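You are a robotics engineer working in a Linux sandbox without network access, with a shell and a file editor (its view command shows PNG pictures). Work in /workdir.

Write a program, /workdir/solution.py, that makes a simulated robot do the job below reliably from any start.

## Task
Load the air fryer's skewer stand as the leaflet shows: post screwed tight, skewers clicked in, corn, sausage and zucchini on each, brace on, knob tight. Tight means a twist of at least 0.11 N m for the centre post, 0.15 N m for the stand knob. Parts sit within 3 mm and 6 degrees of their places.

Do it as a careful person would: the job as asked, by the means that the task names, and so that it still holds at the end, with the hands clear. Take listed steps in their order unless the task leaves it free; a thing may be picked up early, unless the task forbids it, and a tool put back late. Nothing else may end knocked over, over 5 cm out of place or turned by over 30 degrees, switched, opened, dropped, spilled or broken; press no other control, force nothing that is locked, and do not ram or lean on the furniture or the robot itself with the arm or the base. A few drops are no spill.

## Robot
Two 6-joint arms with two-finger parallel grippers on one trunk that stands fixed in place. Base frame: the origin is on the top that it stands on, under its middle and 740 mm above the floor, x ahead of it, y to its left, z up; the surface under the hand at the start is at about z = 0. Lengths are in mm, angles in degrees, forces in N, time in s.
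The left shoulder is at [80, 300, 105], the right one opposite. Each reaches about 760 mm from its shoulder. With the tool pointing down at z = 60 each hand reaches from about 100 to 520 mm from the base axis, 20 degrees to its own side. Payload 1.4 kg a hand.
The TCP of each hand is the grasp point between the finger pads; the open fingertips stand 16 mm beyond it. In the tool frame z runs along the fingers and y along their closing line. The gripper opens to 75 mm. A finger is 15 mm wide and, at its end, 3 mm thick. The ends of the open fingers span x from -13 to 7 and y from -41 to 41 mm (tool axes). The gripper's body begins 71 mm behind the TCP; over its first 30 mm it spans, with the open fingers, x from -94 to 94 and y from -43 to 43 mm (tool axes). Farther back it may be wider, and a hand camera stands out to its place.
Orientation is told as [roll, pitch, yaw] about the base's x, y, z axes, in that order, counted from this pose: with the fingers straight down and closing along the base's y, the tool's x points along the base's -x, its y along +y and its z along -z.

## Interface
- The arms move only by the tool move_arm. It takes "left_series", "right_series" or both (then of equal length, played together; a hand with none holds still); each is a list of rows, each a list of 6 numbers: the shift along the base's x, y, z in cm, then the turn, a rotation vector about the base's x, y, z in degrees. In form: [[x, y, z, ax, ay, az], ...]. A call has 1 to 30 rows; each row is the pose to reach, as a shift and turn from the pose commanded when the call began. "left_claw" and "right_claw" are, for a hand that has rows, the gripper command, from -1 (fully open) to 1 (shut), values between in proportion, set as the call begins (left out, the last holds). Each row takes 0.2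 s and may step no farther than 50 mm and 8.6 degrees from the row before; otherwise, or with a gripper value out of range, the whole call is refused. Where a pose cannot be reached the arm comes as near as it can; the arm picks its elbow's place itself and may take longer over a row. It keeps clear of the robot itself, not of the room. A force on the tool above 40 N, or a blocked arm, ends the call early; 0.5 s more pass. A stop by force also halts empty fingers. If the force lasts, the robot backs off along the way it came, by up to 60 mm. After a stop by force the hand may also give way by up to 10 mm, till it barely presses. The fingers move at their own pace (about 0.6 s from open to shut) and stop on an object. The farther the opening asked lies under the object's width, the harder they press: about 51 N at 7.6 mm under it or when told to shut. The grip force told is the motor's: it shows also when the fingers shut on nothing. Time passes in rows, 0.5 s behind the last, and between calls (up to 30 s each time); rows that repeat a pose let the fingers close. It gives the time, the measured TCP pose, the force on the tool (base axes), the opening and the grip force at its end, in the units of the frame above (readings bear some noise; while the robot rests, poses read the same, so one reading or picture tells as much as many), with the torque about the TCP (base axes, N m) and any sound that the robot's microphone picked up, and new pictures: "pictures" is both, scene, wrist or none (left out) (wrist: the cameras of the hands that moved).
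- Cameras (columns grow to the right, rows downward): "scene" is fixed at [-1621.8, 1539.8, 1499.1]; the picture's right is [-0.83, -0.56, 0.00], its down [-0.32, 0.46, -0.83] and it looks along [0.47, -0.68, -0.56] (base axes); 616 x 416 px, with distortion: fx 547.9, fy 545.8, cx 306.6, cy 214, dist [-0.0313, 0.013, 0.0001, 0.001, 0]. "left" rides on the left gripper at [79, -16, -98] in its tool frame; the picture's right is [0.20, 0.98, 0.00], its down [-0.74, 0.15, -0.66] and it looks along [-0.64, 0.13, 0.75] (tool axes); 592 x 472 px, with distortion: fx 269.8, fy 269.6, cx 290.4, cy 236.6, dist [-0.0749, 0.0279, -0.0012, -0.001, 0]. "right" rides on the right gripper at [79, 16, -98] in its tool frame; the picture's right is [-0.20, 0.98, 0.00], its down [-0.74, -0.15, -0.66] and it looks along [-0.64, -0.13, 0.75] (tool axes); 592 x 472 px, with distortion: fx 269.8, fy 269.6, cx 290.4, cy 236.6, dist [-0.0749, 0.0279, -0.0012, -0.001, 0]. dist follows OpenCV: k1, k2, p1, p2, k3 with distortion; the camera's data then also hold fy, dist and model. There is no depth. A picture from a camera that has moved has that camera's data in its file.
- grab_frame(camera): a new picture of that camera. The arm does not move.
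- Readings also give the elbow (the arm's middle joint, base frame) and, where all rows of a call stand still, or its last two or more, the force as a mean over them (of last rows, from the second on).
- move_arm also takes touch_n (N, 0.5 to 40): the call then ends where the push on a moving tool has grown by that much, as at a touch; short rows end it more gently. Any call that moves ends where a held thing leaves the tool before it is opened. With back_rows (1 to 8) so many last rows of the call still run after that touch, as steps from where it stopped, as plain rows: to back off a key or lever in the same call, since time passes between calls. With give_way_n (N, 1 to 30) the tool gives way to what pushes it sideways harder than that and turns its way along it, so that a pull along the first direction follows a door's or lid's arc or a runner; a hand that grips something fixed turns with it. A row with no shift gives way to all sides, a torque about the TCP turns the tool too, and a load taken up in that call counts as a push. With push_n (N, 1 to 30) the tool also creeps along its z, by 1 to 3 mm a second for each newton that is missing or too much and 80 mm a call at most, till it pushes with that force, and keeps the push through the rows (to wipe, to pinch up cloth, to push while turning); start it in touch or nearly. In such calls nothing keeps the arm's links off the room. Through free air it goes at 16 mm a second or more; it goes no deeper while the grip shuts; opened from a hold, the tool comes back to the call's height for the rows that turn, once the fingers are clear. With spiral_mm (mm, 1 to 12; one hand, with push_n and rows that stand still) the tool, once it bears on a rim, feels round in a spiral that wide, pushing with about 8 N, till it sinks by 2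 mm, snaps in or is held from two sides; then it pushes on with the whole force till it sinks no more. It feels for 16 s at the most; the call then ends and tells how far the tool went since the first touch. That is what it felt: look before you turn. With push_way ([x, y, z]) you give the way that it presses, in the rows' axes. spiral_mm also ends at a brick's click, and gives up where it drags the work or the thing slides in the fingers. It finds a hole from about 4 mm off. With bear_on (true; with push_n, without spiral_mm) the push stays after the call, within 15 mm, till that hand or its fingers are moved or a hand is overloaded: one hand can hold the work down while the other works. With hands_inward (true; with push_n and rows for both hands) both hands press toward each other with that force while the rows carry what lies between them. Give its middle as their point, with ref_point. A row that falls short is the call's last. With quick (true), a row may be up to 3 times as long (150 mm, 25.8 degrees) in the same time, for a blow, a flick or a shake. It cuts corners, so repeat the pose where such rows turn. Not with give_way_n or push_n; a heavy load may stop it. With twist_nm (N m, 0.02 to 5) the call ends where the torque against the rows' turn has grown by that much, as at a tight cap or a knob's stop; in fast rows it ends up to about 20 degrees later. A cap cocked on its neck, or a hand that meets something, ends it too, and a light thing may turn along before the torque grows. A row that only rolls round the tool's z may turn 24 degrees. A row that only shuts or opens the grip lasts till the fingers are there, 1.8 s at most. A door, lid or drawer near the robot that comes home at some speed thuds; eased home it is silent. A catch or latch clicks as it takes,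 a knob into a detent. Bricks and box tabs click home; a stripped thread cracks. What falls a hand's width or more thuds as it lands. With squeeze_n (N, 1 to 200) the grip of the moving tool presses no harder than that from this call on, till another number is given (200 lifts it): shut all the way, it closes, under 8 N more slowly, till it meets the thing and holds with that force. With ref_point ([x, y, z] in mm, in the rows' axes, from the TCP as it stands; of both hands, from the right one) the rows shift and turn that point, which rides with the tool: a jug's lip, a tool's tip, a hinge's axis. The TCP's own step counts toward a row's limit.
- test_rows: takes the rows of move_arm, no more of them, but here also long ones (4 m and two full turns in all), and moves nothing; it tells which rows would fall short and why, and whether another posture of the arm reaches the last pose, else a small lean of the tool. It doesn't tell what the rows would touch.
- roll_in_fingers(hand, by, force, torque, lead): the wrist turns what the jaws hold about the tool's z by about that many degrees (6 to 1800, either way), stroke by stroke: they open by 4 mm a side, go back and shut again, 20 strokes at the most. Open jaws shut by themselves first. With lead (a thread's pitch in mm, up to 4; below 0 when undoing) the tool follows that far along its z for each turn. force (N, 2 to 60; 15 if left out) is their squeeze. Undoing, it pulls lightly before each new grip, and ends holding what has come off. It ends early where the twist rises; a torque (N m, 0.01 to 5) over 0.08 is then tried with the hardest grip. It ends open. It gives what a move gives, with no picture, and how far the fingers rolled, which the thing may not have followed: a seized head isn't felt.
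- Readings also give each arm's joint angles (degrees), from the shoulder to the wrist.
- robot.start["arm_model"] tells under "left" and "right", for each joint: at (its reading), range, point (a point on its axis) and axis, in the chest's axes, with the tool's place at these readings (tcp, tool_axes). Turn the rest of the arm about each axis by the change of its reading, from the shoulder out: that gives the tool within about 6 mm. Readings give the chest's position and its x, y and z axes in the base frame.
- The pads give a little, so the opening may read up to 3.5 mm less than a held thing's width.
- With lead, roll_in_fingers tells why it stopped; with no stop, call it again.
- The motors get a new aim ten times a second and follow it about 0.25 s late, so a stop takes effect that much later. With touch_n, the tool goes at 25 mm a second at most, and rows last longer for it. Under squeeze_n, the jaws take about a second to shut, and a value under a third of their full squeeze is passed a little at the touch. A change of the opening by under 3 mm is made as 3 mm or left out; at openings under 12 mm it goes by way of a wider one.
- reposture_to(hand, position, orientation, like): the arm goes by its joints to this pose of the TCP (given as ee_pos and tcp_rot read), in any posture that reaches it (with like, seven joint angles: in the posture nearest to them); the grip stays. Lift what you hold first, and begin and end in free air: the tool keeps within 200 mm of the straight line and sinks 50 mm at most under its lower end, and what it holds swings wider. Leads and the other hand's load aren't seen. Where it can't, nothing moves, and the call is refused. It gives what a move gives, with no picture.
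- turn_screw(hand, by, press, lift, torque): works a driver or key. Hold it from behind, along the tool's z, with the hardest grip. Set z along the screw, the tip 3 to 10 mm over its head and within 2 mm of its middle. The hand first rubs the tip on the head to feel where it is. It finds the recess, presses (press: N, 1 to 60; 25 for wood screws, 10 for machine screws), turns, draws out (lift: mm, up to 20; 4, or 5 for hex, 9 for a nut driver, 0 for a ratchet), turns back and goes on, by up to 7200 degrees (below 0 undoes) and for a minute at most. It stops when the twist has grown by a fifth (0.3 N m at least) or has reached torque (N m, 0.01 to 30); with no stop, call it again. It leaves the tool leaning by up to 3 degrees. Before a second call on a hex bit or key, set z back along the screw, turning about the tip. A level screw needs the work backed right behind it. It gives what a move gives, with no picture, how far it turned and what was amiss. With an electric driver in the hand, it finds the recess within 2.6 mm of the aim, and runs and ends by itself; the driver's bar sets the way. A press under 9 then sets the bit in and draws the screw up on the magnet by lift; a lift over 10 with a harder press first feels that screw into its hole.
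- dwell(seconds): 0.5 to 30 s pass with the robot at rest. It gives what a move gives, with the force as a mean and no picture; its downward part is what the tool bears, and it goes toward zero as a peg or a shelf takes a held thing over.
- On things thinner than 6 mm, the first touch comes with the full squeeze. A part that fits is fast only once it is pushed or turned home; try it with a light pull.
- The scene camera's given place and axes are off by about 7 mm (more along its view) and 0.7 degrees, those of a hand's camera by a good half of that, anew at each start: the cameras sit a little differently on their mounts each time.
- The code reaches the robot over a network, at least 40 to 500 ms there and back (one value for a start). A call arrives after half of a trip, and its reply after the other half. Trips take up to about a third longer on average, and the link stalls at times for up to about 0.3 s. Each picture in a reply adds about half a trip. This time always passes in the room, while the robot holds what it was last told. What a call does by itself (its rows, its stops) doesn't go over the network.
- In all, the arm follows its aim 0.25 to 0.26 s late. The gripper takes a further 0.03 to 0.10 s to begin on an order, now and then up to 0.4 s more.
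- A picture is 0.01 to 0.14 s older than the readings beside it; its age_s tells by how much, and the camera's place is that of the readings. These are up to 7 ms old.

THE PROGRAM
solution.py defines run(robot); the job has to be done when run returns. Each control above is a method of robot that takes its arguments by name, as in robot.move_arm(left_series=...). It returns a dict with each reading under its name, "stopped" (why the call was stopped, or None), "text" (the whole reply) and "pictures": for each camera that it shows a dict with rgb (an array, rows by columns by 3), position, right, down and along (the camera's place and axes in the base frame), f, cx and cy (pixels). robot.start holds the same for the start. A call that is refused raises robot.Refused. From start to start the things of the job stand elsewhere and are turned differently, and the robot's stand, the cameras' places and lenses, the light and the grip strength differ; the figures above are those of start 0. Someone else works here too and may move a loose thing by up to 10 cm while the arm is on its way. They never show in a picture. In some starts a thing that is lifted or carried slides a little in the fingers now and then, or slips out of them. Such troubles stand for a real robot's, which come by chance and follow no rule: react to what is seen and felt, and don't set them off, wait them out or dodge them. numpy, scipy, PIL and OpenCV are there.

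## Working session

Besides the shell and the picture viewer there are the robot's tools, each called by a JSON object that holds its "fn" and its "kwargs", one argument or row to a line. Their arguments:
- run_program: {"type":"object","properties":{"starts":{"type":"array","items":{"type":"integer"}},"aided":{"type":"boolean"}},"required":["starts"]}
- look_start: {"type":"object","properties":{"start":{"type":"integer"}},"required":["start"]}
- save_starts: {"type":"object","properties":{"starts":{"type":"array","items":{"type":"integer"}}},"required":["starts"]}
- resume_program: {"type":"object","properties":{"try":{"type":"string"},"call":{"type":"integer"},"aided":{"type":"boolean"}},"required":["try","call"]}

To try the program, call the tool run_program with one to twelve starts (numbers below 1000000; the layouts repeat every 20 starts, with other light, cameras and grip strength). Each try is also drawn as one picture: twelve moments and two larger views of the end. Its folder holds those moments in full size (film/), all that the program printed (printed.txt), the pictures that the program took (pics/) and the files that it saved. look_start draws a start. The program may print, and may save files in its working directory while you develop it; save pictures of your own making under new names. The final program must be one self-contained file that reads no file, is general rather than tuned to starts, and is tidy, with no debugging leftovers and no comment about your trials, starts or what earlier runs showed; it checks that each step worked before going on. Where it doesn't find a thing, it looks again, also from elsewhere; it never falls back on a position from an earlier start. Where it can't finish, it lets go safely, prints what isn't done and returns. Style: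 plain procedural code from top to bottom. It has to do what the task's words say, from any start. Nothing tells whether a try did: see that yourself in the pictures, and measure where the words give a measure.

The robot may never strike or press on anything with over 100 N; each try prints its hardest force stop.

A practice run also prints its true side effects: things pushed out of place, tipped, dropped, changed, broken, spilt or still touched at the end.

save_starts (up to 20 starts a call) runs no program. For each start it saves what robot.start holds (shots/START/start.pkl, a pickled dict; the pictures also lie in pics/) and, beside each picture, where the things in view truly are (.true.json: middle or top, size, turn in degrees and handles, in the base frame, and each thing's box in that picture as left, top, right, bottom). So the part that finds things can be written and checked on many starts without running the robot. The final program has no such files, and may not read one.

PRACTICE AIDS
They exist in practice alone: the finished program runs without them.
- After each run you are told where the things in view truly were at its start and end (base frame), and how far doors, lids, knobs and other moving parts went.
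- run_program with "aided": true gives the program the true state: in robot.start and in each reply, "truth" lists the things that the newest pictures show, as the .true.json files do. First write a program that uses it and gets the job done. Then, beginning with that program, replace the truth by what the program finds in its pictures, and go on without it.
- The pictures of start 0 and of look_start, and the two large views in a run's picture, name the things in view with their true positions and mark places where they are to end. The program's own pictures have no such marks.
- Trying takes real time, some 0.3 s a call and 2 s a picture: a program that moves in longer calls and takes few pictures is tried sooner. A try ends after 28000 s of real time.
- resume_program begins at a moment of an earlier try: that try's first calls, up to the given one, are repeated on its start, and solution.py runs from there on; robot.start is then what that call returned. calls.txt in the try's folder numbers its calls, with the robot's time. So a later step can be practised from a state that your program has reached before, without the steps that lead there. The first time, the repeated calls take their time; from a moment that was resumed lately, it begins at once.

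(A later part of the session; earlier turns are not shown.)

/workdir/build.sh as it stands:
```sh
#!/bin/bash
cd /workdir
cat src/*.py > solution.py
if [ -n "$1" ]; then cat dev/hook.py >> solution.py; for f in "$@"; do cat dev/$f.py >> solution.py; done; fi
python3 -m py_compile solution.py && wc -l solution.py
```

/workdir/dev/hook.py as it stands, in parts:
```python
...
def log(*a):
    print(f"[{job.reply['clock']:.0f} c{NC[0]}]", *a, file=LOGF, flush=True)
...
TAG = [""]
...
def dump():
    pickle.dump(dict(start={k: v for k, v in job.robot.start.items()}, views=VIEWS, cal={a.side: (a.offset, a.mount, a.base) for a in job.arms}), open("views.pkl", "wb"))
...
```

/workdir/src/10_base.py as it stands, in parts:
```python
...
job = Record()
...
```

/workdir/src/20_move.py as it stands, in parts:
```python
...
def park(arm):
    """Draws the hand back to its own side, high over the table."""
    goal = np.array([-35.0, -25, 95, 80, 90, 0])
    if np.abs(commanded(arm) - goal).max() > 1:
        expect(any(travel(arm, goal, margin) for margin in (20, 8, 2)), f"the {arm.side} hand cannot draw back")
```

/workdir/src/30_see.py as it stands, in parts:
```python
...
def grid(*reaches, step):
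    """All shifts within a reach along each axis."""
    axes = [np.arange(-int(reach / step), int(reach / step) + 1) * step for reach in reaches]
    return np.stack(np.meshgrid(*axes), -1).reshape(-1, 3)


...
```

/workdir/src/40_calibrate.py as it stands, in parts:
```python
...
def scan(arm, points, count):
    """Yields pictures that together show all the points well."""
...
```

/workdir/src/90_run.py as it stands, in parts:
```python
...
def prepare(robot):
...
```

```bash
cd /workdir && cut -c1-250 runs/015_start28/log.txt | grep -v "stand dish" | tail -110; cat runs/015_start28/printed.txt
```

```text
[1118 c432] held zucchini 0.59 [340.57 -11.2  112.12] lean 0.6 h -90.4 truth [347.0, -3.0, 119.0] z 110.0 tilt 1 yaw -179.0
[1118 c432] offset [-1.32 -0.23 43.78  0.23  0.09  0.37] change [ 0.75 -1.54 -0.77 -0.04  0.02  0.15]
[1129 c435] CHECKPOINT hover_zucchini0 call 435
[1129 c435] settled part [ 0.47 -0.05 43.96 -0.03 -0.2  -0.21] dq [-0.   -0.03  0.04 -0.06 -0.04 -0.06] F [-1.0, -0.7, -1.4] T [0.03, 0.03, 0.01] w 38.3 g 6.5
[1134 c436] enter [ 0.16 -0.13 30.14 -0.01  0.24  0.03] dq [ 0.08  0.23 -0.08  0.02  0.19  0.08] F [-1.1, -1.2, -0.5] T [0.03, 0.01, 0.04] w 38.3 g 6.5
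[1138 c438] down [ 0.59  0.31 -0.53  0.18  0.15 -0.31] dq [ 0.09  0.33  0.51 -0.6  -0.07 -0.22] F [1.9, 2.7, 1.6] T [-0.05, -0.01, 0.0] w 38.3 g 7.0
[1140 c439] released dq [ 0.06  0.35  0.44 -0.54 -0.08 -0.25] F [0.3, 0.6, 0.3] T [-0.04, 0.01, -0.01] w 49.3 g 0.0
[1143 c441] after dish 0.63 [290.28 -22.37   1.77] lean 0.7 h 9.3 truth [296.0, -15.0, 9.0] z 0.0 tilt 0 yaw -79.0
[1143 c441] truth [347.0, -6.0, 75.0] z 66.0 tilt 0 yaw -180.0
[1143 c441] CHECKPOINT done_zucchini0 call 441
[1143 c441] real 769.8856415748596
[1157 c446] plan zucchini 12.038364973084864 tilt 9.999999999999972 of 314
[1157 c447] seen zucchini 0.42 [ 387.86 -199.27    9.76] lean 0.0 h -99.1 truth [394.0, -189.0, 19.0] z 10.0 tilt 0 yaw 172.0
[1174 c453] picked dq [ 0.06 -0.16 -0.75  0.39 -0.05 -0.  ] F [0.2, -0.1, -1.4] T [0.0, -0.05, -0.01] w 37.8 g 7.5
[1174 c453] CHECKPOINT picked_zucchini1 call 453
[1186 c459] held zucchini 0.65 [260.38  16.74 124.47] lean 1.6 h -11.5 truth [267.0, 21.0, 132.0] z 123.0 tilt 2 yaw -100.0
[1186 c459] offset [ 5.46 -2.95 57.63 -1.68 -0.02 -1.16] change [-2.43  1.86  3.25 -0.48 -0.59 -0.27]
[1198 c464] held zucchini 0.64 [255.47  17.88 109.76] lean 0.4 h -10.3 truth [261.0, 23.0, 118.0] z 109.0 tilt 1 yaw -99.0
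[1198 c464] offset [-0.98 -1.85 43.56 -0.1   0.03  0.28] change [ 1.01 -1.16  0.72  0.    0.2   0.28]
[1210 c467] CHECKPOINT hover_zucchini1 call 467
[1210 c467] settled part [-0.19  0.72 45.01  0.13 -0.13  0.24] dq [-0.03  0.    0.06 -0.02 -0.02  0.04] F [-2.9, -3.9, -3.0] T [0.03, -0.02, 0.01] w 37.8 g 7.4
[1214 c468] enter [-0.75 -1.44 29.3   0.06  0.26  0.21] dq [ 0.09  0.35 -0.42  0.02  0.3   0.27] F [-0.7, -1.8, -1.7] T [0.03, 0.02, -0.01] w 37.8 g 7.0
[1219 c470] down [ 0.29  0.4   0.57  0.2   0.15 -0.11] dq [ 0.14  0.12  1.1  -1.09  0.21  0.  ] F [-0.2, 0.2, 1.5] T [-0.01, -0.08, -0.04] w 37.8 g 7.1
[1220 c471] released dq [ 0.19  0.1   0.59 -0.34  0.23  0.02] F [0.4, 0.0, 0.1] T [-0.03, 0.04, 0.0] w 48.7 g 0.0
[1223 c473] after dish 0.59 [289.38 -20.37   0.02] lean 0.2 h 9.2 truth [296.0, -15.0, 9.0] z 0.0 tilt 0 yaw -79.0
[1223 c473] truth [263.0, 25.0, 75.0] z 66.0 tilt 0 yaw -99.0
[1223 c473] CHECKPOINT done_zucchini1 call 473
[1223 c473] real 918.7239348888397
[1237 c478] plan zucchini 12.140250727515022 tilt 9.999999999999972 of 162
[1237 c479] seen zucchini 0.5 [ 246.35 -269.64    9.89] lean 0.1 h 18.9 truth [255.0, -261.0, 19.0] z 10.0 tilt 0 yaw -70.0
[1254 c485] picked dq [ 0.14 -0.27 -0.19 -0.09 -0.07  0.04] F [1.6, -0.1, 0.1] T [-0.04, 0.02, 0.0] w 38.6 g 4.9
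[1254 c485] CHECKPOINT picked_zucchini2 call 485
[1262 c491] held zucchini 0.63 [272.12 -71.54 126.05] lean 0.1 h 78.6 truth [280.0, -67.0, 135.0] z 125.0 tilt 0 yaw -10.0
[1262 c491] offset [-2.87 -1.11 59.03 -0.43 -0.46 -1.61] change [-1.26  0.    1.43 -0.12  0.47 -1.06]
[1274 c496] held zucchini 0.67 [271.69 -67.34 111.09] lean 0.3 h 80.3 truth [278.0, -61.0, 119.0] z 110.0 tilt 0 yaw -8.0
[1274 c496] offset [ 2.04  0.87 43.89 -0.01 -0.35  0.43] change [ 0.21 -1.27 -0.43  0.21  0.18  0.3 ]
[1279 c497] CHECKPOINT hover_zucchini2 call 497
[1279 c497] settled part [-0.2  -0.21 43.39  0.08 -0.04  0.31] dq [ 0.03  0.   -0.04  0.04  0.04  0.11] F [2.3, 1.2, 1.2] T [-0.04, 0.04, 0.0] w 38.6 g 4.6
[1284 c498] enter [-0.1  -0.18 29.63  0.04 -0.27  0.03] dq [ 0.14  0.2  -0.1   0.1   0.2   0.13] F [0.8, -0.1, 0.0] T [0.03, 0.02, 0.07] w 38.6 g 4.5
[1288 c500] down [ 0.97  0.16 -0.55 -0.27 -0.14 -0.32] dq [-0.17  0.23  0.75 -0.71 -0.23 -0.47] F [2.7, 2.6, 2.2] T [-0.08, 0.02, 0.04] w 38.6 g 5.2
[1290 c501] released dq [-0.17  0.23  0.73 -0.69 -0.23 -0.47] F [1.3, 1.0, 1.8] T [-0.06, 0.01, 0.02] w 48.6 g 0.1
[1292 c503] after dish 0.66 [289.26 -21.44   1.07] lean 0.5 h 9.7 truth [296.0, -15.0, 9.0] z 0.0 tilt 0 yaw -79.0
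[1292 c503] truth [279.0, -64.0, 75.0] z 66.0 tilt 0 yaw -9.0
[1292 c503] CHECKPOINT done_zucchini2 call 503
[1292 c503] real 1043.0255782604218
[1304 c508] plan brace 12.430987948143066 tilt 9.999999999999972 of 104
[1304 c509] seen brace 0.51 [263.41 281.99  11.7 ] lean 0.4 h 82.8 truth [262.0, 296.0, 16.0] z 10.0 tilt 0 yaw -6.0
[1320 c515] picked dq [-0.05 -0.56 -0.51  0.29 -0.23  0.11] F [1.9, 0.6, -2.3] T [0.02, -0.07, -0.01] w 25.4 g 54.8
[1320 c515] CHECKPOINT picked_braceNone call 515
[1329 c521] held brace 0.54 [289.96 -19.51 131.73] lean 0.6 h 9.0 truth [310.0, -11.0, 138.0] z 131.0 tilt 1 yaw -81.0
[1329 c521] offset [ 0.89  0.27 41.47 -0.25 -0.04 -0.32] change [-0.26 -0.66 -2.47 -0.28 -0.02 -0.72]
[1342 c526] held brace 0.51 [288.74 -19.42 119.44] lean 0.4 h 8.6 truth [307.0, -12.0, 125.0] z 119.0 tilt 0 yaw -81.0
[1342 c526] offset [-1.61  0.53 29.21  0.33 -0.14 -1.02] change [-0.98  1.18  0.17  0.17 -0.01 -0.85]
[1347 c527] CHECKPOINT hover_braceNone call 527
[1347 c527] settled part [-0.25 -0.17 29.72  0.15 -0.   -0.06] dq [-0.02 -0.05  0.06 -0.05 -0.02 -0.  ] F [-0.3, 0.2, -2.1] T [0.02, -0.01, 0.01] w 25.2 g 55.1
[1351 c528] enter [-0.74 -0.87 14.81  0.02  0.04 -0.28] dq [-0.14 -0.16  0.2  -0.08  0.05  0.13] F [-2.9, 5.4, -3.4] T [-0.08, -0.05, -0.05] w 25.2 g 55.2
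[1355 c530] down [ 0.21 -0.75  0.26 -0.3  -0.22  0.13] dq [-0.03  0.16  0.96 -0.74 -0.09 -0.16] F [1.6, -2.3, 2.2] T [0.0, 0.03, 0.03] w 25.2 g 54.6
[1356 c531] released dq [ 0.03  0.18  0.48 -0.28 -0.09 -0.19] F [1.3, -2.6, 0.1] T [0.04, 0.05, 0.01] w 36.2 g 0.0
[1359 c533] after dish 0.53 [290.11 -18.79   1.25] lean 0.5 h 9.6 truth [296.0, -15.0, 9.0] z 0.0 tilt 0 yaw -79.0
[1359 c533] truth [309.0, -13.0, 96.0] z 90.0 tilt 0 yaw -80.0
[1359 c533] CHECKPOINT done_braceNone call 533
[1359 c533] real 1164.0075347423553
[1370 c538] plan knob 10.430296614136596 tilt 19.999999999999915 of 92
[1370 c539] seen knob 0.77 [284.68 158.27   9.88] lean 0.1 h 178.9 truth [285.0, 163.0, 19.0] z 10.0 tilt 0 yaw 90.0
[1389 c546] picked dq [-0.38 -0.76 -0.43  0.52 -0.45 -0.32] F [2.2, -0.8, -1.0] T [-0.03, -0.01, 0.03] w 28.1 g 54.1
[1389 c546] CHECKPOINT picked_knobNone call 546
[1399 c552] held knob 0.56 [290.3  -18.06 135.77] lean 0.2 h -160.8 truth [296.0, -12.0, 145.0] z 136.0 tilt 0 yaw 111.0
[1399 c552] offset [-1.07 -2.07 33.54 -0.22  0.17 -0.18] change [ 0.3  -1.3   2.    0.52 -0.22 -0.02]
[1408 c556] held knob 0.63 [290.68 -20.87 120.38] lean 0.0 h -160.7 truth [296.0, -15.0, 129.0] z 120.0 tilt 0 yaw 111.0
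[1408 c556] offset [ 0.3   0.84 17.84 -0.08  0.32 -0.18] change [-0.45  0.72 -0.12  0.14  0.09 -0.19]
[1420 c559] CHECKPOINT hover_knobNone call 559
[1420 c559] settled part [-1.34 -0.85 17.99  0.05  0.05  0.22] dq [ 0.06  0.05 -0.07  0.04 -0.01 -0.  ] F [0.0, 0.0, -1.2] T [0.03, 0.0, 0.02] w 28.1 g 55.0
[1424 c560] enter [ 0.58  0.91  9.38  0.8   0.12 -0.26] dq [-0.03  0.63  0.49 -0.29  0.17  0.17] F [-3.0, 3.4, -1.8] T [-0.01, -0.01, -0.03] w 28.1 g 54.3
[1431 c561] felt [-0.25 -0.18  5.74 -0.16 -0.02  0.36] dq [ 0.03 -0.2   0.91 -0.92 -0.12 -0.31] F [-0.2, -0.8, 1.1] T [-0.13, -0.16, 0.11] w 28.1 g 53.8
[1437 c563] strokes 40.0 -90.0
[1442 c564] turn False 0 0.05 [  1.23   0.38   4.97   0.56  -0.01 -89.31] dq [ 0.04  0.28  0.73 -0.56  0.37 -0.75] F [-5.8, 5.0, -2.0] T [-0.01, -0.01, 0.06] w 27.9 g 53.9
[1457 c569] turn False 89 0.13 [  2.     1.34   5.91   1.01   0.2  -88.95] dq [ 0.02  0.56  0.54 -0.16  0.6  -1.21] F [-5.6, 4.2, 0.3] T [0.14, 0.16, 0.06] w 28.6 g 54.7
[1473 c574] turn False 218 0.08 [  2.67   1.52   5.4    1.12   0.08 -89.28] dq [-0.01  0.47  0.64 -0.31  0.77 -0.91] F [-3.7, 2.5, -0.3] T [-0.14, 0.1, 0.08] w 28.3 g 55.4
[1488 c579] turn False 348 0.16 [  1.91   1.     5.     0.9    0.18 -89.54] dq [ 0.02  0.46  0.66 -0.44  0.6  -0.56] F [-4.0, 2.3, -0.3] T [0.09, 0.1, 0.12] w 28.1 g 55.1
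[1504 c584] turn False 477 0.14 [  2.21   1.27   5.21   1.12   0.19 -89.14] dq [ 0.04  0.6   0.58 -0.26  0.73 -0.99] F [-0.1, -0.1, 3.4] T [-0.01, 0.25, 0.07] w 28.7 g 55.2
[1520 c589] turn True 606 0.24 [  1.06   0.17   4.4    0.57   0.42 -88.68] dq [-0.02  0.82  0.2   0.01  0.12 -1.47] F [-2.3, 2.2, -1.4] T [0.31, 0.34, 0.09] w 28.1 g 55.4
[1536 c594] turn False 735 0.19 [  1.27   0.3    4.39   0.68   0.09 -89.18] dq [ 0.07  0.45  0.81 -0.63  0.41 -0.88] F [-2.1, 2.7, -0.1] T [0.17, 0.27, 0.08] w 28.7 g 55.2
[1552 c599] turn False 864 0.15 [  1.52   0.66   3.01   0.9    0.09 -89.18] dq [ 0.1   0.5   0.47 -0.28  0.6  -0.87] F [-3.2, 3.5, -0.5] T [0.05, 0.3, 0.05] w 28.1 g 55.3
[1568 c604] turn False 993 0.02 [  2.     1.06   2.53   0.45  -0.11 -89.24] dq [-0.13  0.08  1.11 -0.78  0.29 -0.99] F [-5.8, 5.5, 0.7] T [-0.16, -0.03, 0.06] w 28.6 g 55.0
[1584 c609] turn False 1122 0.13 [  1.52   1.18   2.73   1.12   0.28 -89.61] dq [ 0.14  0.57  0.46 -0.24  0.77 -0.39] F [-4.0, 1.9, -0.2] T [0.23, 0.15, 0.05] w 28.5 g 55.3
[1599 c614] turn True 1252 0.26 [  2.31   1.07   2.61   1.01   0.4  -88.88] dq [-0.05  0.88  0.08  0.2   0.51 -1.35] F [-0.7, -0.5, 1.6] T [0.25, 0.47, 0.07] w 28.1 g 55.2
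[1615 c619] turn False 1381 0.17 [  1.8    1.2    0.67   0.67   0.09 -89.48] dq [-0.05  0.28  0.61 -0.34  0.44 -0.69] F [-4.1, 4.2, -0.5] T [-0.05, 0.18, 0.13] w 28.8 g 54.7
[1631 c624] turn False 1510 0.15 [  2.65   1.74   2.38   0.9    0.19 -89.24] dq [-0.13  0.44  0.83 -0.43  0.53 -1.03] F [-3.6, 4.0, 0.5] T [-0.11, 0.14, 0.13] w 28.1 g 55.0
[1646 c629] turn False 1640 0.04 [  0.69   0.13  -0.13   0.34   0.2  -89.64] dq [ 0.01  0.35  0.52 -0.45  0.16 -0.41] F [-4.8, 3.1, 0.0] T [0.02, -0.08, 0.07] w 28.7 g 55.2
[1662 c634] turn False 1769 0.06 [  1.96   1.2    1.48   0.79   0.2  -88.94] dq [-0.06  0.52  0.68 -0.32  0.41 -1.26] F [-5.2, 6.8, -0.3] T [-0.22, -0.02, 0.11] w 28.4 g 54.8
[1678 c639] turn True 1898 0.28 [  1.8    0.9   -0.71   0.79   0.2  -88.84] dq [-0.03  0.63  0.11  0.17  0.4  -1.34] F [-0.8, 1.2, 0.5] T [0.29, 0.47, 0.09] w 28.2 g 54.4
[1694 c644] turn False 2027 0.01 [  1.48   0.85  -1.46   0.44  -0.22 -89.48] dq [-0.03 -0.04  1.01 -0.77  0.37 -0.64] F [-5.8, 4.6, -0.4] T [-0.26, -0.31, 0.16] w 28.8 g 54.6
[1705 c649]   !! move_arm stopped in row 3 (left hand): the torque grew by the amount asked; the commanded pose is now the measured one {'stopped in row 3 (left hand)': 'the torque grew by the amount asked; the commanded pose is now the measured one'
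[1705 c649] turn True 2157 -0.41 [-0.14 -1.04 -0.28 -0.02  0.33 31.44] dq [0. 0. 0. 0. 0. 0.] F [-1.5, 2.6, -0.2] T [0.5, 0.09, -0.25] w 27.8 g 55.1
[1706 c650] more -0.02 [-0.17 -0.94 -0.48 -0.03  0.33 30.24] dq [-0.13 -0.17  1.52 -1.91 -0.71 -1.89] F [1.8, -3.1, 6.2] T [0.49, 0.2, 0.16] w 27.8 g 55.0
[1706 c651] more 0.06 [-0.15 -0.98 -0.37 -0.13  0.37 28.87] dq [-0.18 -0.35  1.81 -2.28 -0.92 -2.55] F [0.9, -3.8, 5.3] T [0.48, 0.14, 0.24] w 27.8 g 54.7
[1707 c652] more 0.1 [-0.23 -0.93 -0.36 -0.24  0.42 27.  ] dq [-0.21 -0.48  1.99 -2.45 -1.02 -2.68] F [0.6, -4.5, 5.4] T [0.43, 0.01, 0.26] w 27.8 g 55.0
[1708 c653] more 0.14 [-0.23 -0.88 -0.34 -0.2   0.5  25.2 ] dq [-0.26 -0.45  1.96 -2.43 -1.19 -2.9 ] F [0.2, -5.1, 4.3] T [0.47, 0.01, 0.32] w 27.8 g 54.9
[1709 c654] more 0.27 [-0.16 -0.68 -0.33 -0.24  0.64 23.43] dq [-0.36 -0.54  2.08 -2.54 -1.42 -3.18] F [-0.5, -3.8, 4.8] T [0.2, -0.14, 0.36] w 27.8 g 55.4
[1710 c655] more 0.25 [-0.3  -0.75 -0.31 -0.12  0.66 21.69] dq [-0.36 -0.41  1.89 -2.38 -1.53 -3.42] F [1.0, -4.2, 4.7] T [0.26, -0.13, 0.37] w 27.8 g 54.9
[1711 c656] more 0.25 [-0.22 -0.79 -0.5  -0.01  0.68 19.75] dq [-0.38 -0.24  1.61 -2.12 -1.59 -3.48] F [0.4, -5.2, 6.2] T [0.5, 0.03, 0.45] w 27.8 g 55.2
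[1712 c657] more 0.29 [-0.24 -0.77 -0.5   0.07  0.48 17.98] dq [-0.29 -0.19  1.54 -2.05 -1.45 -3.65] F [0.0, -4.7, 4.9] T [0.44, -0.11, 0.47] w 27.8 g 55.0
[1713 c658] more 0.37 [-0.22 -0.68 -0.68  0.24  0.57 16.34] dq [-0.35 -0.02  1.24 -1.78 -1.66 -4.03] F [-3.2, 0.3, 1.0] T [0.32, -0.14, 0.52] w 27.8 g 55.4
[1714 c659] more 0.43 [-0.15 -0.45 -0.49  0.16  0.48 14.64] dq [-0.34 -0.17  1.51 -2.01 -1.69 -4.32] F [0.0, -3.8, 5.1] T [0.14, -0.17, 0.52] w 27.8 g 55.2
[1714 c660] screw True
[1716 c661] released dq [-0.19  0.07  0.06 -0.23 -0.71 -0.61] F [-2.0, 2.9, -2.0] T [-0.01, -0.06, -0.02] w 39.8 g 0.0
[1718 c663] after dish 0.58 [290.97 -19.16   0.28] lean 0.3 h 9.2 truth [296.0, -15.0, 9.0] z 0.0 tilt 0 yaw -79.0
[1718 c663] truth [296.0, -15.0, 111.0] z 102.0 tilt 0 yaw 94.0
[1718 c663] CHECKPOINT done_knobNone call 663
[1718 c663] real 2753.2604603767395
```

View /workdir/runs/015_start28/film.png

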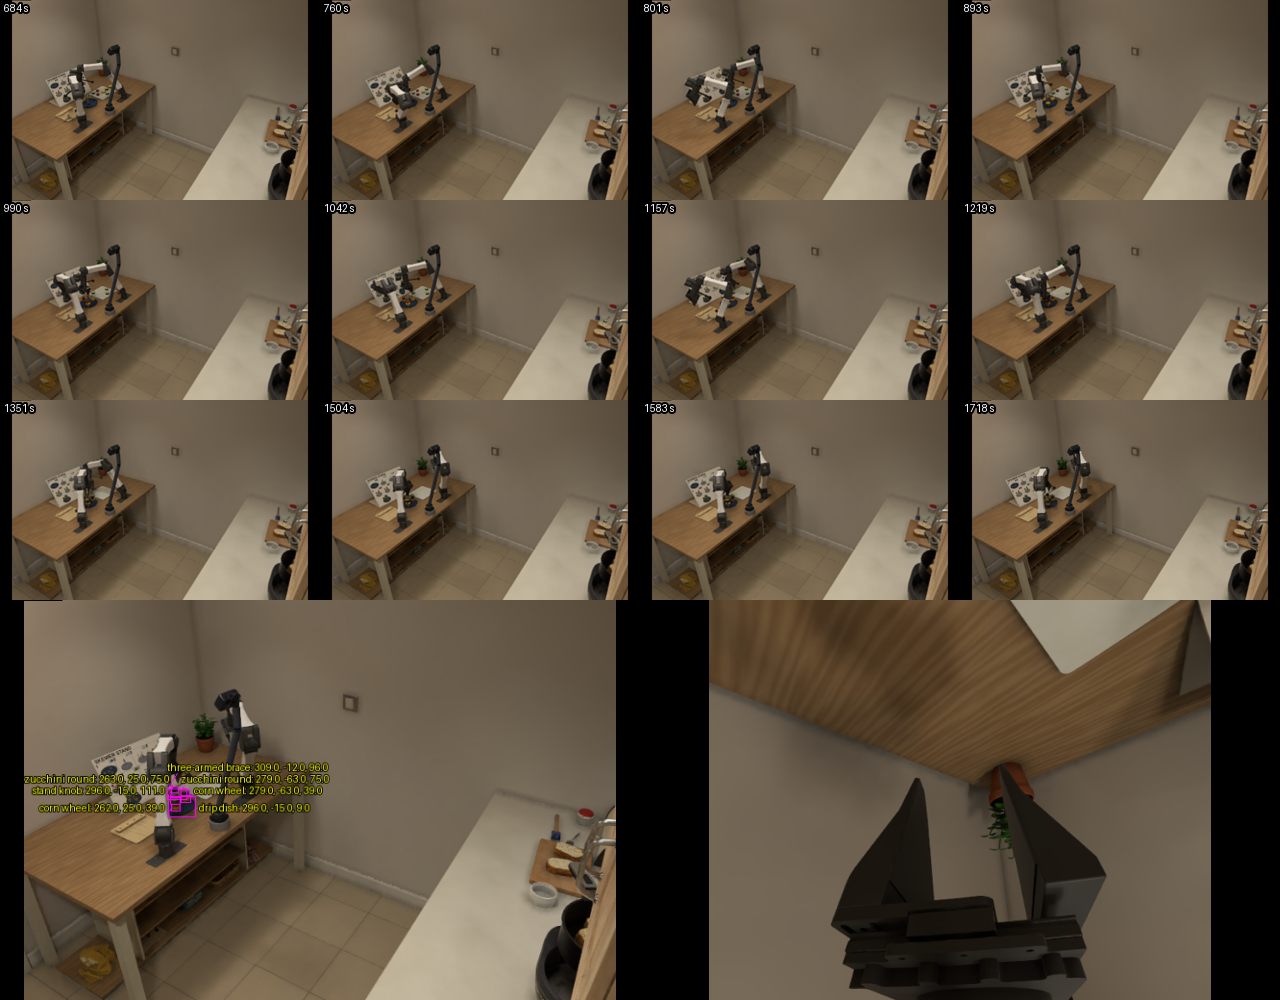

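```bash
cd /workdir && for d in runs/003_* runs/004_*; do echo $d; ls -l --time-style=full-iso $d | awk '{print $7,$9}' | sort | sed -n '2p;$p'; ls -l --time-style=full-iso $d/pics 2>/dev/null | awk '{print $7}' | sort | sed -n '2p;$p'; tail -1 $d/calls.txt; done; grep real runs/01[1235]*/log.txt | cut -c1-80; nproc; du -sh runs; df -h /workdir | tail -1
```

```text
runs/003_start0
00:00:00.000000000 calls.txt
02:25:48.670576299 film
00:00:00.000000000
00:00:00.000000000
149 210.8 s move_arm
runs/003_start8
00:00:00.000000000 calls.txt
02:25:57.814576685 film
00:00:00.000000000
00:00:00.000000000
149 226.3 s move_arm
runs/004_start11
00:00:00.000000000 calls.txt
02:37:42.518606408 film
00:00:00.000000000
00:00:00.000000000
263 528.9 s move_arm
runs/004_start3
00:00:00.000000000 calls.txt
02:37:57.630607046 film
00:00:00.000000000
00:00:00.000000000
263 562.6 s move_arm
runs/004_start5
00:00:00.000000000 calls.txt
02:37:43.678606457 film
00:00:00.000000000
00:00:00.000000000
263 526.8 s move_arm
runs/011_start28/log.txt:[156 c64] real 168.68923807144165
runs/011_start28/log.txt:[241 c101] real 304.12980031967163
runs/012_start28/log.txt:[399 c150] real 459.6328122615814
runs/012_start28/log.txt:[459 c174] real 548.6381785869598
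runs/012_start28/log.txt:[532 c202] real 661.7081544399261
runs/012_start28/log.txt:[608 c233] real 778.5272042751312
runs/012_start28/log.txt:[684 c260] real 873.4727327823639
runs/013_start28/log.txt:[768 c289] real 897.7002670764923
runs/013_start28/log.txt:[841 c316] real 1003.8948044776917
runs/015_start28/log.txt:[913 c348] real 363.6565566062927
runs/015_start28/log.txt:[990 c379] real 495.28621315956116
runs/015_start28/log.txt:[1074 c412] real 640.2267019748688
runs/015_start28/log.txt:[1143 c441] real 769.8856415748596
runs/015_start28/log.txt:[1223 c473] real 918.7239348888397
runs/015_start28/log.txt:[1292 c503] real 1043.0255782604218
runs/015_start28/log.txt:[1359 c533] real 1164.0075347423553
runs/015_start28/log.txt:[1718 c663] real 2753.2604603767395
2
714M	runs
/dev/vda        252G  2.2G   79G   3% /
```

```bash
cd /workdir && cat > dev/e7.py <<'EOF'
def run(robot):
  try:
    TAG[0] = "cal"; prepare(robot)
    for arm in job.arms[::-1]:
        TAG[0] = "scan"
        for v in scan(arm, grid(175, 250, 0, step=25) + [290, arm.sign * 275, 15], 6): pass
        park(arm)
  except Setback as e: log("SETBACK", e); print(e)
  finally:
    dump()
EOF
./build.sh e7; rm -rf runs/00[2-9]*/pics runs/010*/pics; du -sh runs
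```

```text
1344 solution.py
617M	runs
```

{"fn": "run_program", "kwargs": {
  "starts": [0,1,2,3,4,5,6,7,9,10],
  "aided": true
}}

```text
start 0: the program ran to its end; ended at 99 s after 71 calls; force stops 0; side effects: none; picture: runs/016_start0/film.png
truly, at the start (base frame, mm): drip dish middle [273.0, 49.0, 9.0], turned -93.0 degrees; corn wheel middle [208.0, -139.0, 19.0], turned -84.0 degrees; corn wheel middle [288.0, -381.0, 9.0], turned -127.0 degrees; corn wheel middle [390.0, -266.0, 18.0], turned -87.0 degrees; sausage piece middle [277.0, -138.0, 19.0], turned 53.0 degrees; sausage piece middle [335.0, -192.0, 19.0], turned 80.0 degrees; zucchini round middle [205.0, -211.0, 19.0], turned -70.0 degrees; zucchini round middle [271.0, -248.0, 19.0], turned -86.0 degrees; zucchini round middle [374.0, -98.0, 19.0], turned 116.0 degrees; three-armed brace middle [243.0, 305.0, 16.0], turned -90.0 degrees; centre post middle [320.0, 209.0, 66.0], turned -90.0 degrees; skewer middle [320.0, 341.0, 61.0], turned -90.0 degrees; skewer middle [320.0, 297.0, 61.0], turned -90.0 degrees; skewer middle [320.0, 253.0, 61.0], turned -90.0 degrees; skewer board middle [270.0, 275.0, 12.0], turned -90.0 degrees; vegetable board middle [275.0, -210.0, 5.0], turned -90.0 degrees
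truly, at the end (base frame, mm): drip dish middle [273.0, 49.0, 9.0], turned -93.0 degrees; corn wheel middle [208.0, -139.0, 19.0], turned -84.0 degrees; corn wheel middle [288.0, -381.0, 9.0], turned -127.0 degrees; corn wheel middle [390.0, -266.0, 18.0], turned -87.0 degrees; sausage piece middle [146.0, -352.0, 9.0], turned -112.0 degrees; sausage piece middle [277.0, -138.0, 19.0], turned 53.0 degrees; sausage piece middle [335.0, -192.0, 19.0], turned 80.0 degrees; zucchini round middle [205.0, -211.0, 19.0], turned -70.0 degrees; zucchini round middle [271.0, -248.0, 19.0], turned -86.0 degrees; zucchini round middle [374.0, -98.0, 19.0], turned 116.0 degrees; three-armed brace middle [243.0, 305.0, 16.0], turned -90.0 degrees; centre post middle [320.0, 209.0, 66.0], turned -90.0 degrees; skewer middle [320.0, 341.0, 61.0], turned -90.0 degrees; skewer middle [320.0, 297.0, 61.0], turned -90.0 degrees; skewer middle [320.0, 253.0, 61.0], turned -90.0 degrees; stand knob middle [235.0, 213.0, 19.0], turned 90.0 degrees
the right hand cannot draw back

start 1: the program ran to its end; ended at 128 s after 85 calls; force stops 0; side effects: none; picture: runs/016_start1/film.png
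truly, at the start (base frame, mm): drip dish middle [269.0, 0.0, 9.0], turned -91.0 degrees; corn wheel middle [208.0, -189.0, 19.0], turned -84.0 degrees; corn wheel middle [268.0, -431.0, 9.0], turned -130.0 degrees; corn wheel middle [307.0, -328.0, 19.0], turned 81.0 degrees; sausage piece middle [176.0, -340.0, 19.0], turned -172.0 degrees; sausage piece middle [277.0, -188.0, 19.0], turned 53.0 degrees; sausage piece middle [396.0, -286.0, 15.0], turned 83.0 degrees; zucchini round middle [336.0, -414.0, 9.0], turned -11.0 degrees; zucchini round middle [355.0, -140.0, 18.0], turned -2.0 degrees; three-armed brace middle [246.0, 372.0, 9.0], turned 87.0 degrees; skewer middle [320.0, 291.0, 61.0], turned -90.0 degrees; skewer middle [320.0, 247.0, 61.0], turned -90.0 degrees; skewer middle [320.0, 203.0, 61.0], turned -90.0 degrees; stand knob middle [370.0, 127.0, 15.0], turned -96.0 degrees; vegetable board middle [275.0, -260.0, 5.0], turned -90.0 degrees; skewer board middle [270.0, 225.0, 12.0], turned -90.0 degrees
truly, at the end (base frame, mm): drip dish middle [269.0, 0.0, 9.0], turned -91.0 degrees; corn wheel middle [208.0, -189.0, 19.0], turned -84.0 degrees; corn wheel middle [268.0, -431.0, 9.0], turned -130.0 degrees; corn wheel middle [307.0, -328.0, 19.0], turned 81.0 degrees; sausage piece middle [176.0, -340.0, 19.0], turned -172.0 degrees; sausage piece middle [277.0, -188.0, 19.0], turned 53.0 degrees; sausage piece middle [396.0, -286.0, 15.0], turned 83.0 degrees; zucchini round middle [205.0, -261.0, 19.0], turned -70.0 degrees; zucchini round middle [336.0, -414.0, 9.0], turned -11.0 degrees; zucchini round middle [355.0, -140.0, 18.0], turned -2.0 degrees; three-armed brace middle [246.0, 372.0, 9.0], turned 87.0 degrees; centre post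 middle [320.0, 159.0, 66.0], turned -90.0 degrees; skewer middle [320.0, 291.0, 61.0], turned -90.0 degrees; skewer middle [320.0, 247.0, 61.0], turned -90.0 degrees; skewer middle [320.0, 203.0, 61.0], turned -90.0 degrees; stand knob middle [370.0, 127.0, 15.0], turned -96.0 degrees
the right hand cannot draw back

start 2: the program ran to its end; ended at 168 s after 110 calls; force stops 0; side effects: none; picture: runs/016_start2/film.png
truly, at the start (base frame, mm): drip dish middle [298.0, -79.0, 9.0], turned -95.0 degrees; corn wheel middle [258.0, -239.0, 19.0], turned -84.0 degrees; corn wheel middle [364.0, -455.0, 9.0], turned -43.0 degrees; corn wheel middle [332.0, -381.0, 19.0], turned 82.0 degrees; sausage piece middle [261.0, -456.0, 9.0], turned 22.0 degrees; sausage piece middle [346.0, -231.0, 19.0], turned 65.0 degrees; sausage piece middle [320.0, -314.0, 19.0], turned -111.0 degrees; zucchini round middle [255.0, -311.0, 19.0], turned -70.0 degrees; zucchini round middle [443.0, -453.0, 9.0], turned -93.0 degrees; zucchini round middle [427.0, -228.0, 19.0], turned 57.0 degrees; three-armed brace middle [272.0, 248.0, 16.0], turned -126.0 degrees; centre post middle [370.0, 109.0, 66.0], turned -90.0 degrees; skewer middle [370.0, 241.0, 61.0], turned -90.0 degrees; skewer middle [370.0, 197.0, 61.0], turned -90.0 degrees; skewer middle [370.0, 153.0, 61.0], turned -90.0 degrees; stand knob middle [415.0, 72.0, 15.0], turned 109.0 degrees
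truly, at the end (base frame, mm): drip dish middle [298.0, -79.0, 9.0], turned -95.0 degrees; corn wheel middle [258.0, -239.0, 19.0], turned -84.0 degrees; corn wheel middle [364.0, -455.0, 9.0], turned -43.0 degrees; corn wheel middle [332.0, -381.0, 19.0], turned 82.0 degrees; sausage piece middle [261.0, -456.0, 9.0], turned 22.0 degrees; sausage piece middle [346.0, -231.0, 19.0], turned 65.0 degrees; sausage piece middle [320.0, -314.0, 19.0], turned -111.0 degrees; zucchini round middle [255.0, -311.0, 19.0], turned -70.0 degrees; zucchini round middle [443.0, -453.0, 9.0], turned -93.0 degrees; zucchini round middle [427.0, -228.0, 19.0], turned 57.0 degrees; three-armed brace middle [272.0, 248.0, 16.0], turned -126.0 degrees; centre post middle [370.0, 109.0, 66.0], turned -90.0 degrees; skewer middle [370.0, 241.0, 61.0], turned -90.0 degrees; skewer middle [370.0, 197.0, 61.0], turned -90.0 degrees; skewer middle [370.0, 153.0, 61.0], turned -90.0 degrees; stand knob middle [415.0, 72.0, 15.0], turned 109.0 degrees

start 3: the program ran to its end; ended at 163 s after 100 calls; force stops 0; side effects: none; picture: runs/016_start3/film.png
truly, at the start (base frame, mm): drip dish middle [302.0, 19.0, 9.0], turned -92.0 degrees; corn wheel middle [162.0, -75.0, 9.0], turned 138.0 degrees; corn wheel middle [330.0, -217.0, 19.0], turned 35.0 degrees; corn wheel middle [249.0, -376.0, 9.0], turned -47.0 degrees; sausage piece middle [327.0, -138.0, 19.0], turned 53.0 degrees; sausage piece middle [395.0, -277.0, 19.0], turned -177.0 degrees; zucchini round middle [255.0, -211.0, 19.0], turned -70.0 degrees; zucchini round middle [385.0, -382.0, 9.0], turned 147.0 degrees; zucchini round middle [394.0, -139.0, 19.0], turned 172.0 degrees; three-armed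 brace middle [293.0, 305.0, 16.0], turned -90.0 degrees; centre post middle [370.0, 209.0, 66.0], turned -90.0 degrees; skewer middle [370.0, 341.0, 61.0], turned -90.0 degrees; skewer middle [370.0, 297.0, 61.0], turned -90.0 degrees; skewer middle [370.0, 253.0, 61.0], turned -90.0 degrees; stand knob middle [424.0, 206.0, 15.0], turned 35.0 degrees; skewer board middle [320.0, 275.0, 12.0], turned -90.0 degrees
truly, at the end (base frame, mm): drip dish middle [302.0, 19.0, 9.0], turned -92.0 degrees; corn wheel middle [162.0, -75.0, 9.0], turned 138.0 degrees; corn wheel middle [330.0, -217.0, 19.0], turned 35.0 degrees; corn wheel middle [249.0, -376.0, 9.0], turned -47.0 degrees; sausage piece middle [327.0, -138.0, 19.0], turned 53.0 degrees; sausage piece middle [395.0, -277.0, 19.0], turned -177.0 degrees; zucchini round middle [255.0, -211.0, 19.0], turned -70.0 degrees; zucchini round middle [385.0, -382.0, 9.0], turned 147.0 degrees; zucchini round middle [394.0, -139.0, 19.0], turned 172.0 degrees; three-armed brace middle [293.0, 305.0, 16.0], turned -90.0 degrees; centre post middle [370.0, 209.0, 66.0], turned -90.0 degrees; skewer middle [370.0, 341.0, 61.0], turned -90.0 degrees; skewer middle [370.0, 297.0, 61.0], turned -90.0 degrees; skewer middle [370.0, 253.0, 61.0], turned -90.0 degrees; stand knob middle [424.0, 206.0, 15.0], turned 35.0 degrees; skewer board middle [320.0, 275.0, 12.0], turned -90.0 degrees

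start 4: the program ran to its end; ended at 138 s after 89 calls; force stops 0; side effects: none; picture: runs/016_start4/film.png
truly, at the start (base frame, mm): drip dish middle [323.0, 1.0, 9.0], turned -89.0 degrees; corn wheel middle [182.0, -127.0, 9.0], turned -27.0 degrees; corn wheel middle [294.0, -402.0, 9.0], turned -135.0 degrees; corn wheel middle [436.0, -385.0, 15.0], turned 150.0 degrees; sausage piece middle [327.0, -188.0, 19.0], turned 53.0 degrees; sausage piece middle [400.0, -311.0, 19.0], turned 24.0 degrees; zucchini round middle [327.0, -331.0, 19.0], turned 113.0 degrees; zucchini round middle [409.0, -176.0, 19.0], turned -171.0 degrees; three-armed brace middle [272.0, 281.0, 16.0], turned -173.0 degrees; centre post middle [370.0, 159.0, 66.0], turned -90.0 degrees; skewer middle [370.0, 291.0, 61.0], turned -90.0 degrees; skewer middle [370.0, 247.0, 61.0], turned -90.0 degrees; skewer middle [370.0, 203.0, 61.0], turned -90.0 degrees; vegetable board middle [325.0, -260.0, 5.0], turned -90.0 degrees; skewer board middle [320.0, 225.0, 12.0], turned -90.0 degrees; skewer stand leaflet middle [569.0, 3.0, 133.0], turned -86.0 degrees
truly, at the end (base frame, mm): drip dish middle [323.0, 1.0, 9.0], turned -89.0 degrees; corn wheel middle [182.0, -127.0, 9.0], turned -27.0 degrees; corn wheel middle [294.0, -402.0, 9.0], turned -135.0 degrees; corn wheel middle [436.0, -385.0, 15.0], turned 150.0 degrees; sausage piece middle [327.0, -188.0, 19.0], turned 53.0 degrees; sausage piece middle [400.0, -311.0, 19.0], turned 24.0 degrees; zucchini round middle [327.0, -331.0, 19.0], turned 113.0 degrees; zucchini round middle [409.0, -176.0, 19.0], turned -171.0 degrees; three-armed brace middle [272.0, 281.0, 16.0], turned -173.0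 degrees; centre post middle [370.0, 159.0, 66.0], turned -90.0 degrees; skewer middle [370.0, 291.0, 61.0], turned -90.0 degrees; skewer middle [370.0, 247.0, 61.0], turned -90.0 degrees; skewer middle [370.0, 203.0, 61.0], turned -90.0 degrees; stand knob middle [285.0, 163.0, 19.0], turned 90.0 degrees; vegetable board middle [325.0, -260.0, 5.0], turned -90.0 degrees; skewer board middle [320.0, 225.0, 12.0], turned -90.0 degrees

start 5: the program ran to its end; ended at 119 s after 102 calls; force stops 0; side effects: none; picture: runs/016_start5/film.png
truly, at the start (base frame, mm): drip dish middle [307.0, 81.0, 9.0], turned -87.0 degrees; corn wheel middle [258.0, -89.0, 19.0], turned -84.0 degrees; corn wheel middle [323.0, -159.0, 19.0], turned -132.0 degrees; corn wheel middle [420.0, -165.0, 19.0], turned 40.0 degrees; sausage piece middle [327.0, -88.0, 19.0], turned 53.0 degrees; sausage piece middle [439.0, -308.0, 9.0], turned -54.0 degrees; zucchini round middle [255.0, -161.0, 19.0], turned -70.0 degrees; zucchini round middle [309.0, -288.0, 15.0], turned 178.0 degrees; zucchini round middle [420.0, -60.0, 19.0], turned -140.0 degrees; three-armed brace middle [250.0, 416.0, 18.0], turned 173.0 degrees; centre post middle [370.0, 259.0, 66.0], turned -90.0 degrees; skewer middle [370.0, 391.0, 61.0], turned -90.0 degrees; skewer middle [370.0, 347.0, 61.0], turned -90.0 degrees; skewer middle [370.0, 303.0, 61.0], turned -90.0 degrees; stand knob middle [377.0, 213.0, 15.0], turned 17.0 degrees; skewer board middle [320.0, 325.0, 12.0], turned -90.0 degrees
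truly, at the end (base frame, mm): drip dish middle [307.0, 81.0, 9.0], turned -87.0 degrees; corn wheel middle [258.0, -89.0, 19.0], turned -84.0 degrees; corn wheel middle [323.0, -159.0, 19.0], turned -132.0 degrees; corn wheel middle [420.0, -165.0, 19.0], turned 40.0 degrees; sausage piece middle [327.0, -88.0, 19.0], turned 53.0 degrees; sausage piece middle [439.0, -308.0, 9.0], turned -54.0 degrees; zucchini round middle [255.0, -161.0, 19.0], turned -70.0 degrees; zucchini round middle [309.0, -288.0, 15.0], turned 178.0 degrees; zucchini round middle [420.0, -60.0, 19.0], turned -140.0 degrees; three-armed brace middle [250.0, 416.0, 18.0], turned 173.0 degrees; centre post middle [370.0, 259.0, 66.0], turned -90.0 degrees; skewer middle [370.0, 391.0, 61.0], turned -90.0 degrees; skewer middle [370.0, 347.0, 61.0], turned -90.0 degrees; skewer middle [370.0, 303.0, 61.0], turned -90.0 degrees; stand knob middle [377.0, 213.0, 15.0], turned 17.0 degrees; skewer board middle [320.0, 325.0, 12.0], turned -90.0 degrees

start 6: the program ran to its end; ended at 138 s after 109 calls; force stops 0; side effects: none; picture: runs/016_start6/film.png
truly, at the start (base frame, mm): drip dish middle [248.0, -114.0, 9.0], turned -90.0 degrees; corn wheel middle [208.0, -289.0, 19.0], turned -84.0 degrees; corn wheel middle [319.0, -411.0, 19.0], turned -89.0 degrees; corn wheel middle [364.0, -496.0, 14.0], turned 126.0 degrees; sausage piece middle [161.0, -487.0, 9.0], turned 44.0 degrees; sausage piece middle [277.0, -288.0, 19.0], turned 53.0 degrees; sausage piece middle [395.0, -381.0, 15.0], turned 27.0 degrees; zucchini round middle [232.0, -485.0, 16.0], turned 78.0 degrees; zucchini round middle [344.0, -289.0, 19.0], turned 172.0 degrees; three-armed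 brace middle [243.0, 155.0, 16.0], turned -90.0 degrees; centre post middle [320.0, 59.0, 66.0], turned -90.0 degrees; skewer middle [320.0, 191.0, 61.0], turned -90.0 degrees; skewer middle [320.0, 147.0, 61.0], turned -90.0 degrees; skewer middle [320.0, 103.0, 61.0], turned -90.0 degrees; stand knob middle [235.0, 63.0, 19.0], turned 90.0 degrees; vegetable board middle [275.0, -360.0, 5.0], turned -90.0 degrees
truly, at the end (base frame, mm): drip dish middle [248.0, -114.0, 9.0], turned -90.0 degrees; corn wheel middle [208.0, -289.0, 19.0], turned -84.0 degrees; corn wheel middle [319.0, -411.0, 19.0], turned -89.0 degrees; corn wheel middle [364.0, -496.0, 14.0], turned 126.0 degrees; sausage piece middle [161.0, -487.0, 9.0], turned 44.0 degrees; sausage piece middle [277.0, -288.0, 19.0], turned 53.0 degrees; sausage piece middle [395.0, -381.0, 15.0], turned 27.0 degrees; zucchini round middle [232.0, -485.0, 16.0], turned 78.0 degrees; zucchini round middle [344.0, -289.0, 19.0], turned 172.0 degrees; three-armed brace middle [243.0, 155.0, 16.0], turned -90.0 degrees; centre post middle [320.0, 59.0, 66.0], turned -90.0 degrees; skewer middle [320.0, 191.0, 61.0], turned -90.0 degrees; skewer middle [320.0, 147.0, 61.0], turned -90.0 degrees; skewer middle [320.0, 103.0, 61.0], turned -90.0 degrees; stand knob middle [235.0, 63.0, 19.0], turned 90.0 degrees; vegetable board middle [275.0, -360.0, 5.0], turned -90.0 degrees

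start 7: the program ran to its end; ended at 124 s after 110 calls; force stops 0; side effects: none; picture: runs/016_start7/film.png
truly, at the start (base frame, mm): drip dish middle [324.0, -15.0, 9.0], turned -98.0 degrees; corn wheel middle [329.0, -338.0, 19.0], turned -31.0 degrees; corn wheel middle [320.0, -414.0, 9.0], turned 160.0 degrees; sausage piece middle [327.0, -188.0, 19.0], turned 53.0 degrees; sausage piece middle [403.0, -251.0, 19.0], turned -43.0 degrees; zucchini round middle [434.0, -411.0, 9.0], turned -44.0 degrees; zucchini round middle [408.0, -182.0, 19.0], turned -23.0 degrees; three-armed brace middle [271.0, 294.0, 16.0], turned 31.0 degrees; centre post middle [370.0, 159.0, 66.0], turned -90.0 degrees; skewer middle [370.0, 291.0, 61.0], turned -90.0 degrees; skewer middle [370.0, 247.0, 61.0], turned -90.0 degrees; skewer middle [370.0, 203.0, 61.0], turned -90.0 degrees; vegetable board middle [325.0, -260.0, 5.0], turned -90.0 degrees; skewer board middle [320.0, 225.0, 12.0], turned -90.0 degrees; skewer stand leaflet middle [582.0, 83.0, 133.0], turned -99.0 degrees; basil plant middle [625.0, -611.0, 125.0], turned -90.0 degrees
truly, at the end (base frame, mm): drip dish middle [324.0, -15.0, 9.0], turned -98.0 degrees; corn wheel middle [329.0, -338.0, 19.0], turned -31.0 degrees; corn wheel middle [320.0, -414.0, 9.0], turned 160.0 degrees; zucchini round middle [434.0, -411.0, 9.0], turned -44.0 degrees; zucchini round middle [408.0, -182.0, 19.0], turned -23.0 degrees; three-armed brace middle [271.0, 294.0, 16.0], turned 31.0 degrees; centre post middle [370.0, 159.0, 66.0], turned -90.0 degrees; skewer middle [370.0, 291.0, 61.0], turned -90.0 degrees; skewer middle [370.0, 247.0, 61.0], turned -90.0 degrees; skewer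 middle [370.0, 203.0, 61.0], turned -90.0 degrees; stand knob middle [285.0, 163.0, 19.0], turned 90.0 degrees; vegetable board middle [325.0, -260.0, 5.0], turned -90.0 degrees; skewer board middle [320.0, 225.0, 12.0], turned -90.0 degrees

start 9: the program ran to its end; ended at 157 s after 106 calls; force stops 0; side effects: none; picture: runs/016_start9/film.png
truly, at the start (base frame, mm): drip dish middle [320.0, -10.0, 9.0], turned -90.0 degrees; corn wheel middle [258.0, -189.0, 19.0], turned -84.0 degrees; corn wheel middle [295.0, -421.0, 9.0], turned -97.0 degrees; corn wheel middle [328.0, -265.0, 19.0], turned -89.0 degrees; sausage piece middle [327.0, -188.0, 19.0], turned 53.0 degrees; sausage piece middle [393.0, -261.0, 19.0], turned -93.0 degrees; zucchini round middle [399.0, -201.0, 19.0], turned -47.0 degrees; zucchini round middle [396.0, -134.0, 15.0], turned -174.0 degrees; three-armed brace middle [254.0, 306.0, 16.0], turned 69.0 degrees; centre post middle [370.0, 159.0, 66.0], turned -90.0 degrees; skewer middle [370.0, 291.0, 61.0], turned -90.0 degrees; skewer middle [370.0, 247.0, 61.0], turned -90.0 degrees; skewer middle [370.0, 203.0, 61.0], turned -90.0 degrees; stand knob middle [423.0, 127.0, 15.0], turned 4.0 degrees; vegetable board middle [325.0, -260.0, 5.0], turned -90.0 degrees; skewer board middle [320.0, 225.0, 12.0], turned -90.0 degrees
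truly, at the end (base frame, mm): drip dish middle [320.0, -10.0, 9.0], turned -90.0 degrees; corn wheel middle [258.0, -189.0, 19.0], turned -84.0 degrees; corn wheel middle [295.0, -421.0, 9.0], turned -97.0 degrees; corn wheel middle [328.0, -265.0, 19.0], turned -89.0 degrees; sausage piece middle [327.0, -188.0, 19.0], turned 53.0 degrees; sausage piece middle [393.0, -261.0, 19.0], turned -93.0 degrees; zucchini round middle [399.0, -201.0, 19.0], turned -47.0 degrees; zucchini round middle [396.0, -134.0, 15.0], turned -174.0 degrees; three-armed brace middle [254.0, 306.0, 16.0], turned 69.0 degrees; centre post middle [370.0, 159.0, 66.0], turned -90.0 degrees; stand knob middle [423.0, 127.0, 15.0], turned 4.0 degrees; vegetable board middle [325.0, -260.0, 5.0], turned -90.0 degrees; skewer board middle [320.0, 225.0, 12.0], turned -90.0 degrees

start 10: the program ran to its end; ended at 151 s after 102 calls; force stops 0; side effects: none; picture: runs/016_start10/film.png
truly, at the start (base frame, mm): drip dish middle [262.0, 31.0, 9.0], turned -88.0 degrees; corn wheel middle [208.0, -139.0, 19.0], turned -84.0 degrees; corn wheel middle [320.0, -371.0, 9.0], turned 61.0 degrees; corn wheel middle [376.0, -185.0, 19.0], turned -100.0 degrees; sausage piece middle [160.0, -337.0, 9.0], turned 120.0 degrees; sausage piece middle [277.0, -138.0, 19.0], turned 53.0 degrees; sausage piece middle [305.0, -201.0, 19.0], turned 22.0 degrees; zucchini round middle [205.0, -211.0, 19.0], turned -70.0 degrees; zucchini round middle [277.0, -281.0, 19.0], turned 113.0 degrees; zucchini round middle [349.0, -107.0, 19.0], turned -172.0 degrees; three-armed brace middle [230.0, 327.0, 16.0], turned -156.0 degrees; centre post middle [330.0, 212.0, 66.0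], turned -90.0 degrees; skewer middle [329.0, 344.0, 61.0], turned -90.0 degrees; skewer middle [330.0, 300.0, 61.0], turned -90.0 degrees; skewer middle [330.0, 256.0, 61.0], turned -90.0 degrees; stand knob middle [245.0, 216.0, 19.0], turned 90.0 degrees
truly, at the end (base frame, mm): drip dish middle [262.0, 31.0, 9.0], turned -88.0 degrees; corn wheel middle [320.0, -371.0, 9.0], turned 61.0 degrees; corn wheel middle [376.0, -185.0, 19.0], turned -100.0 degrees; sausage piece middle [160.0, -337.0, 9.0], turned 120.0 degrees; sausage piece middle [277.0, -138.0, 19.0], turned 53.0 degrees; zucchini round middle [349.0, -107.0, 19.0], turned -172.0 degrees; three-armed brace middle [230.0, 327.0, 16.0], turned -156.0 degrees; centre post middle [330.0, 212.0, 66.0], turned -90.0 degrees; skewer middle [329.0, 344.0, 61.0], turned -90.0 degrees; skewer middle [330.0, 300.0, 61.0], turned -90.0 degrees; skewer middle [330.0, 256.0, 61.0], turned -90.0 degrees; stand knob middle [245.0, 216.0, 19.0], turned 90.0 degrees; skewer board middle [280.0, 278.0, 12.0], turned -90.0 degrees; vegetable board middle [275.0, -210.0, 5.0], turned -90.0 degrees; basil plant middle [575.0, -561.0, 125.0], turned -90.0 degrees
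```

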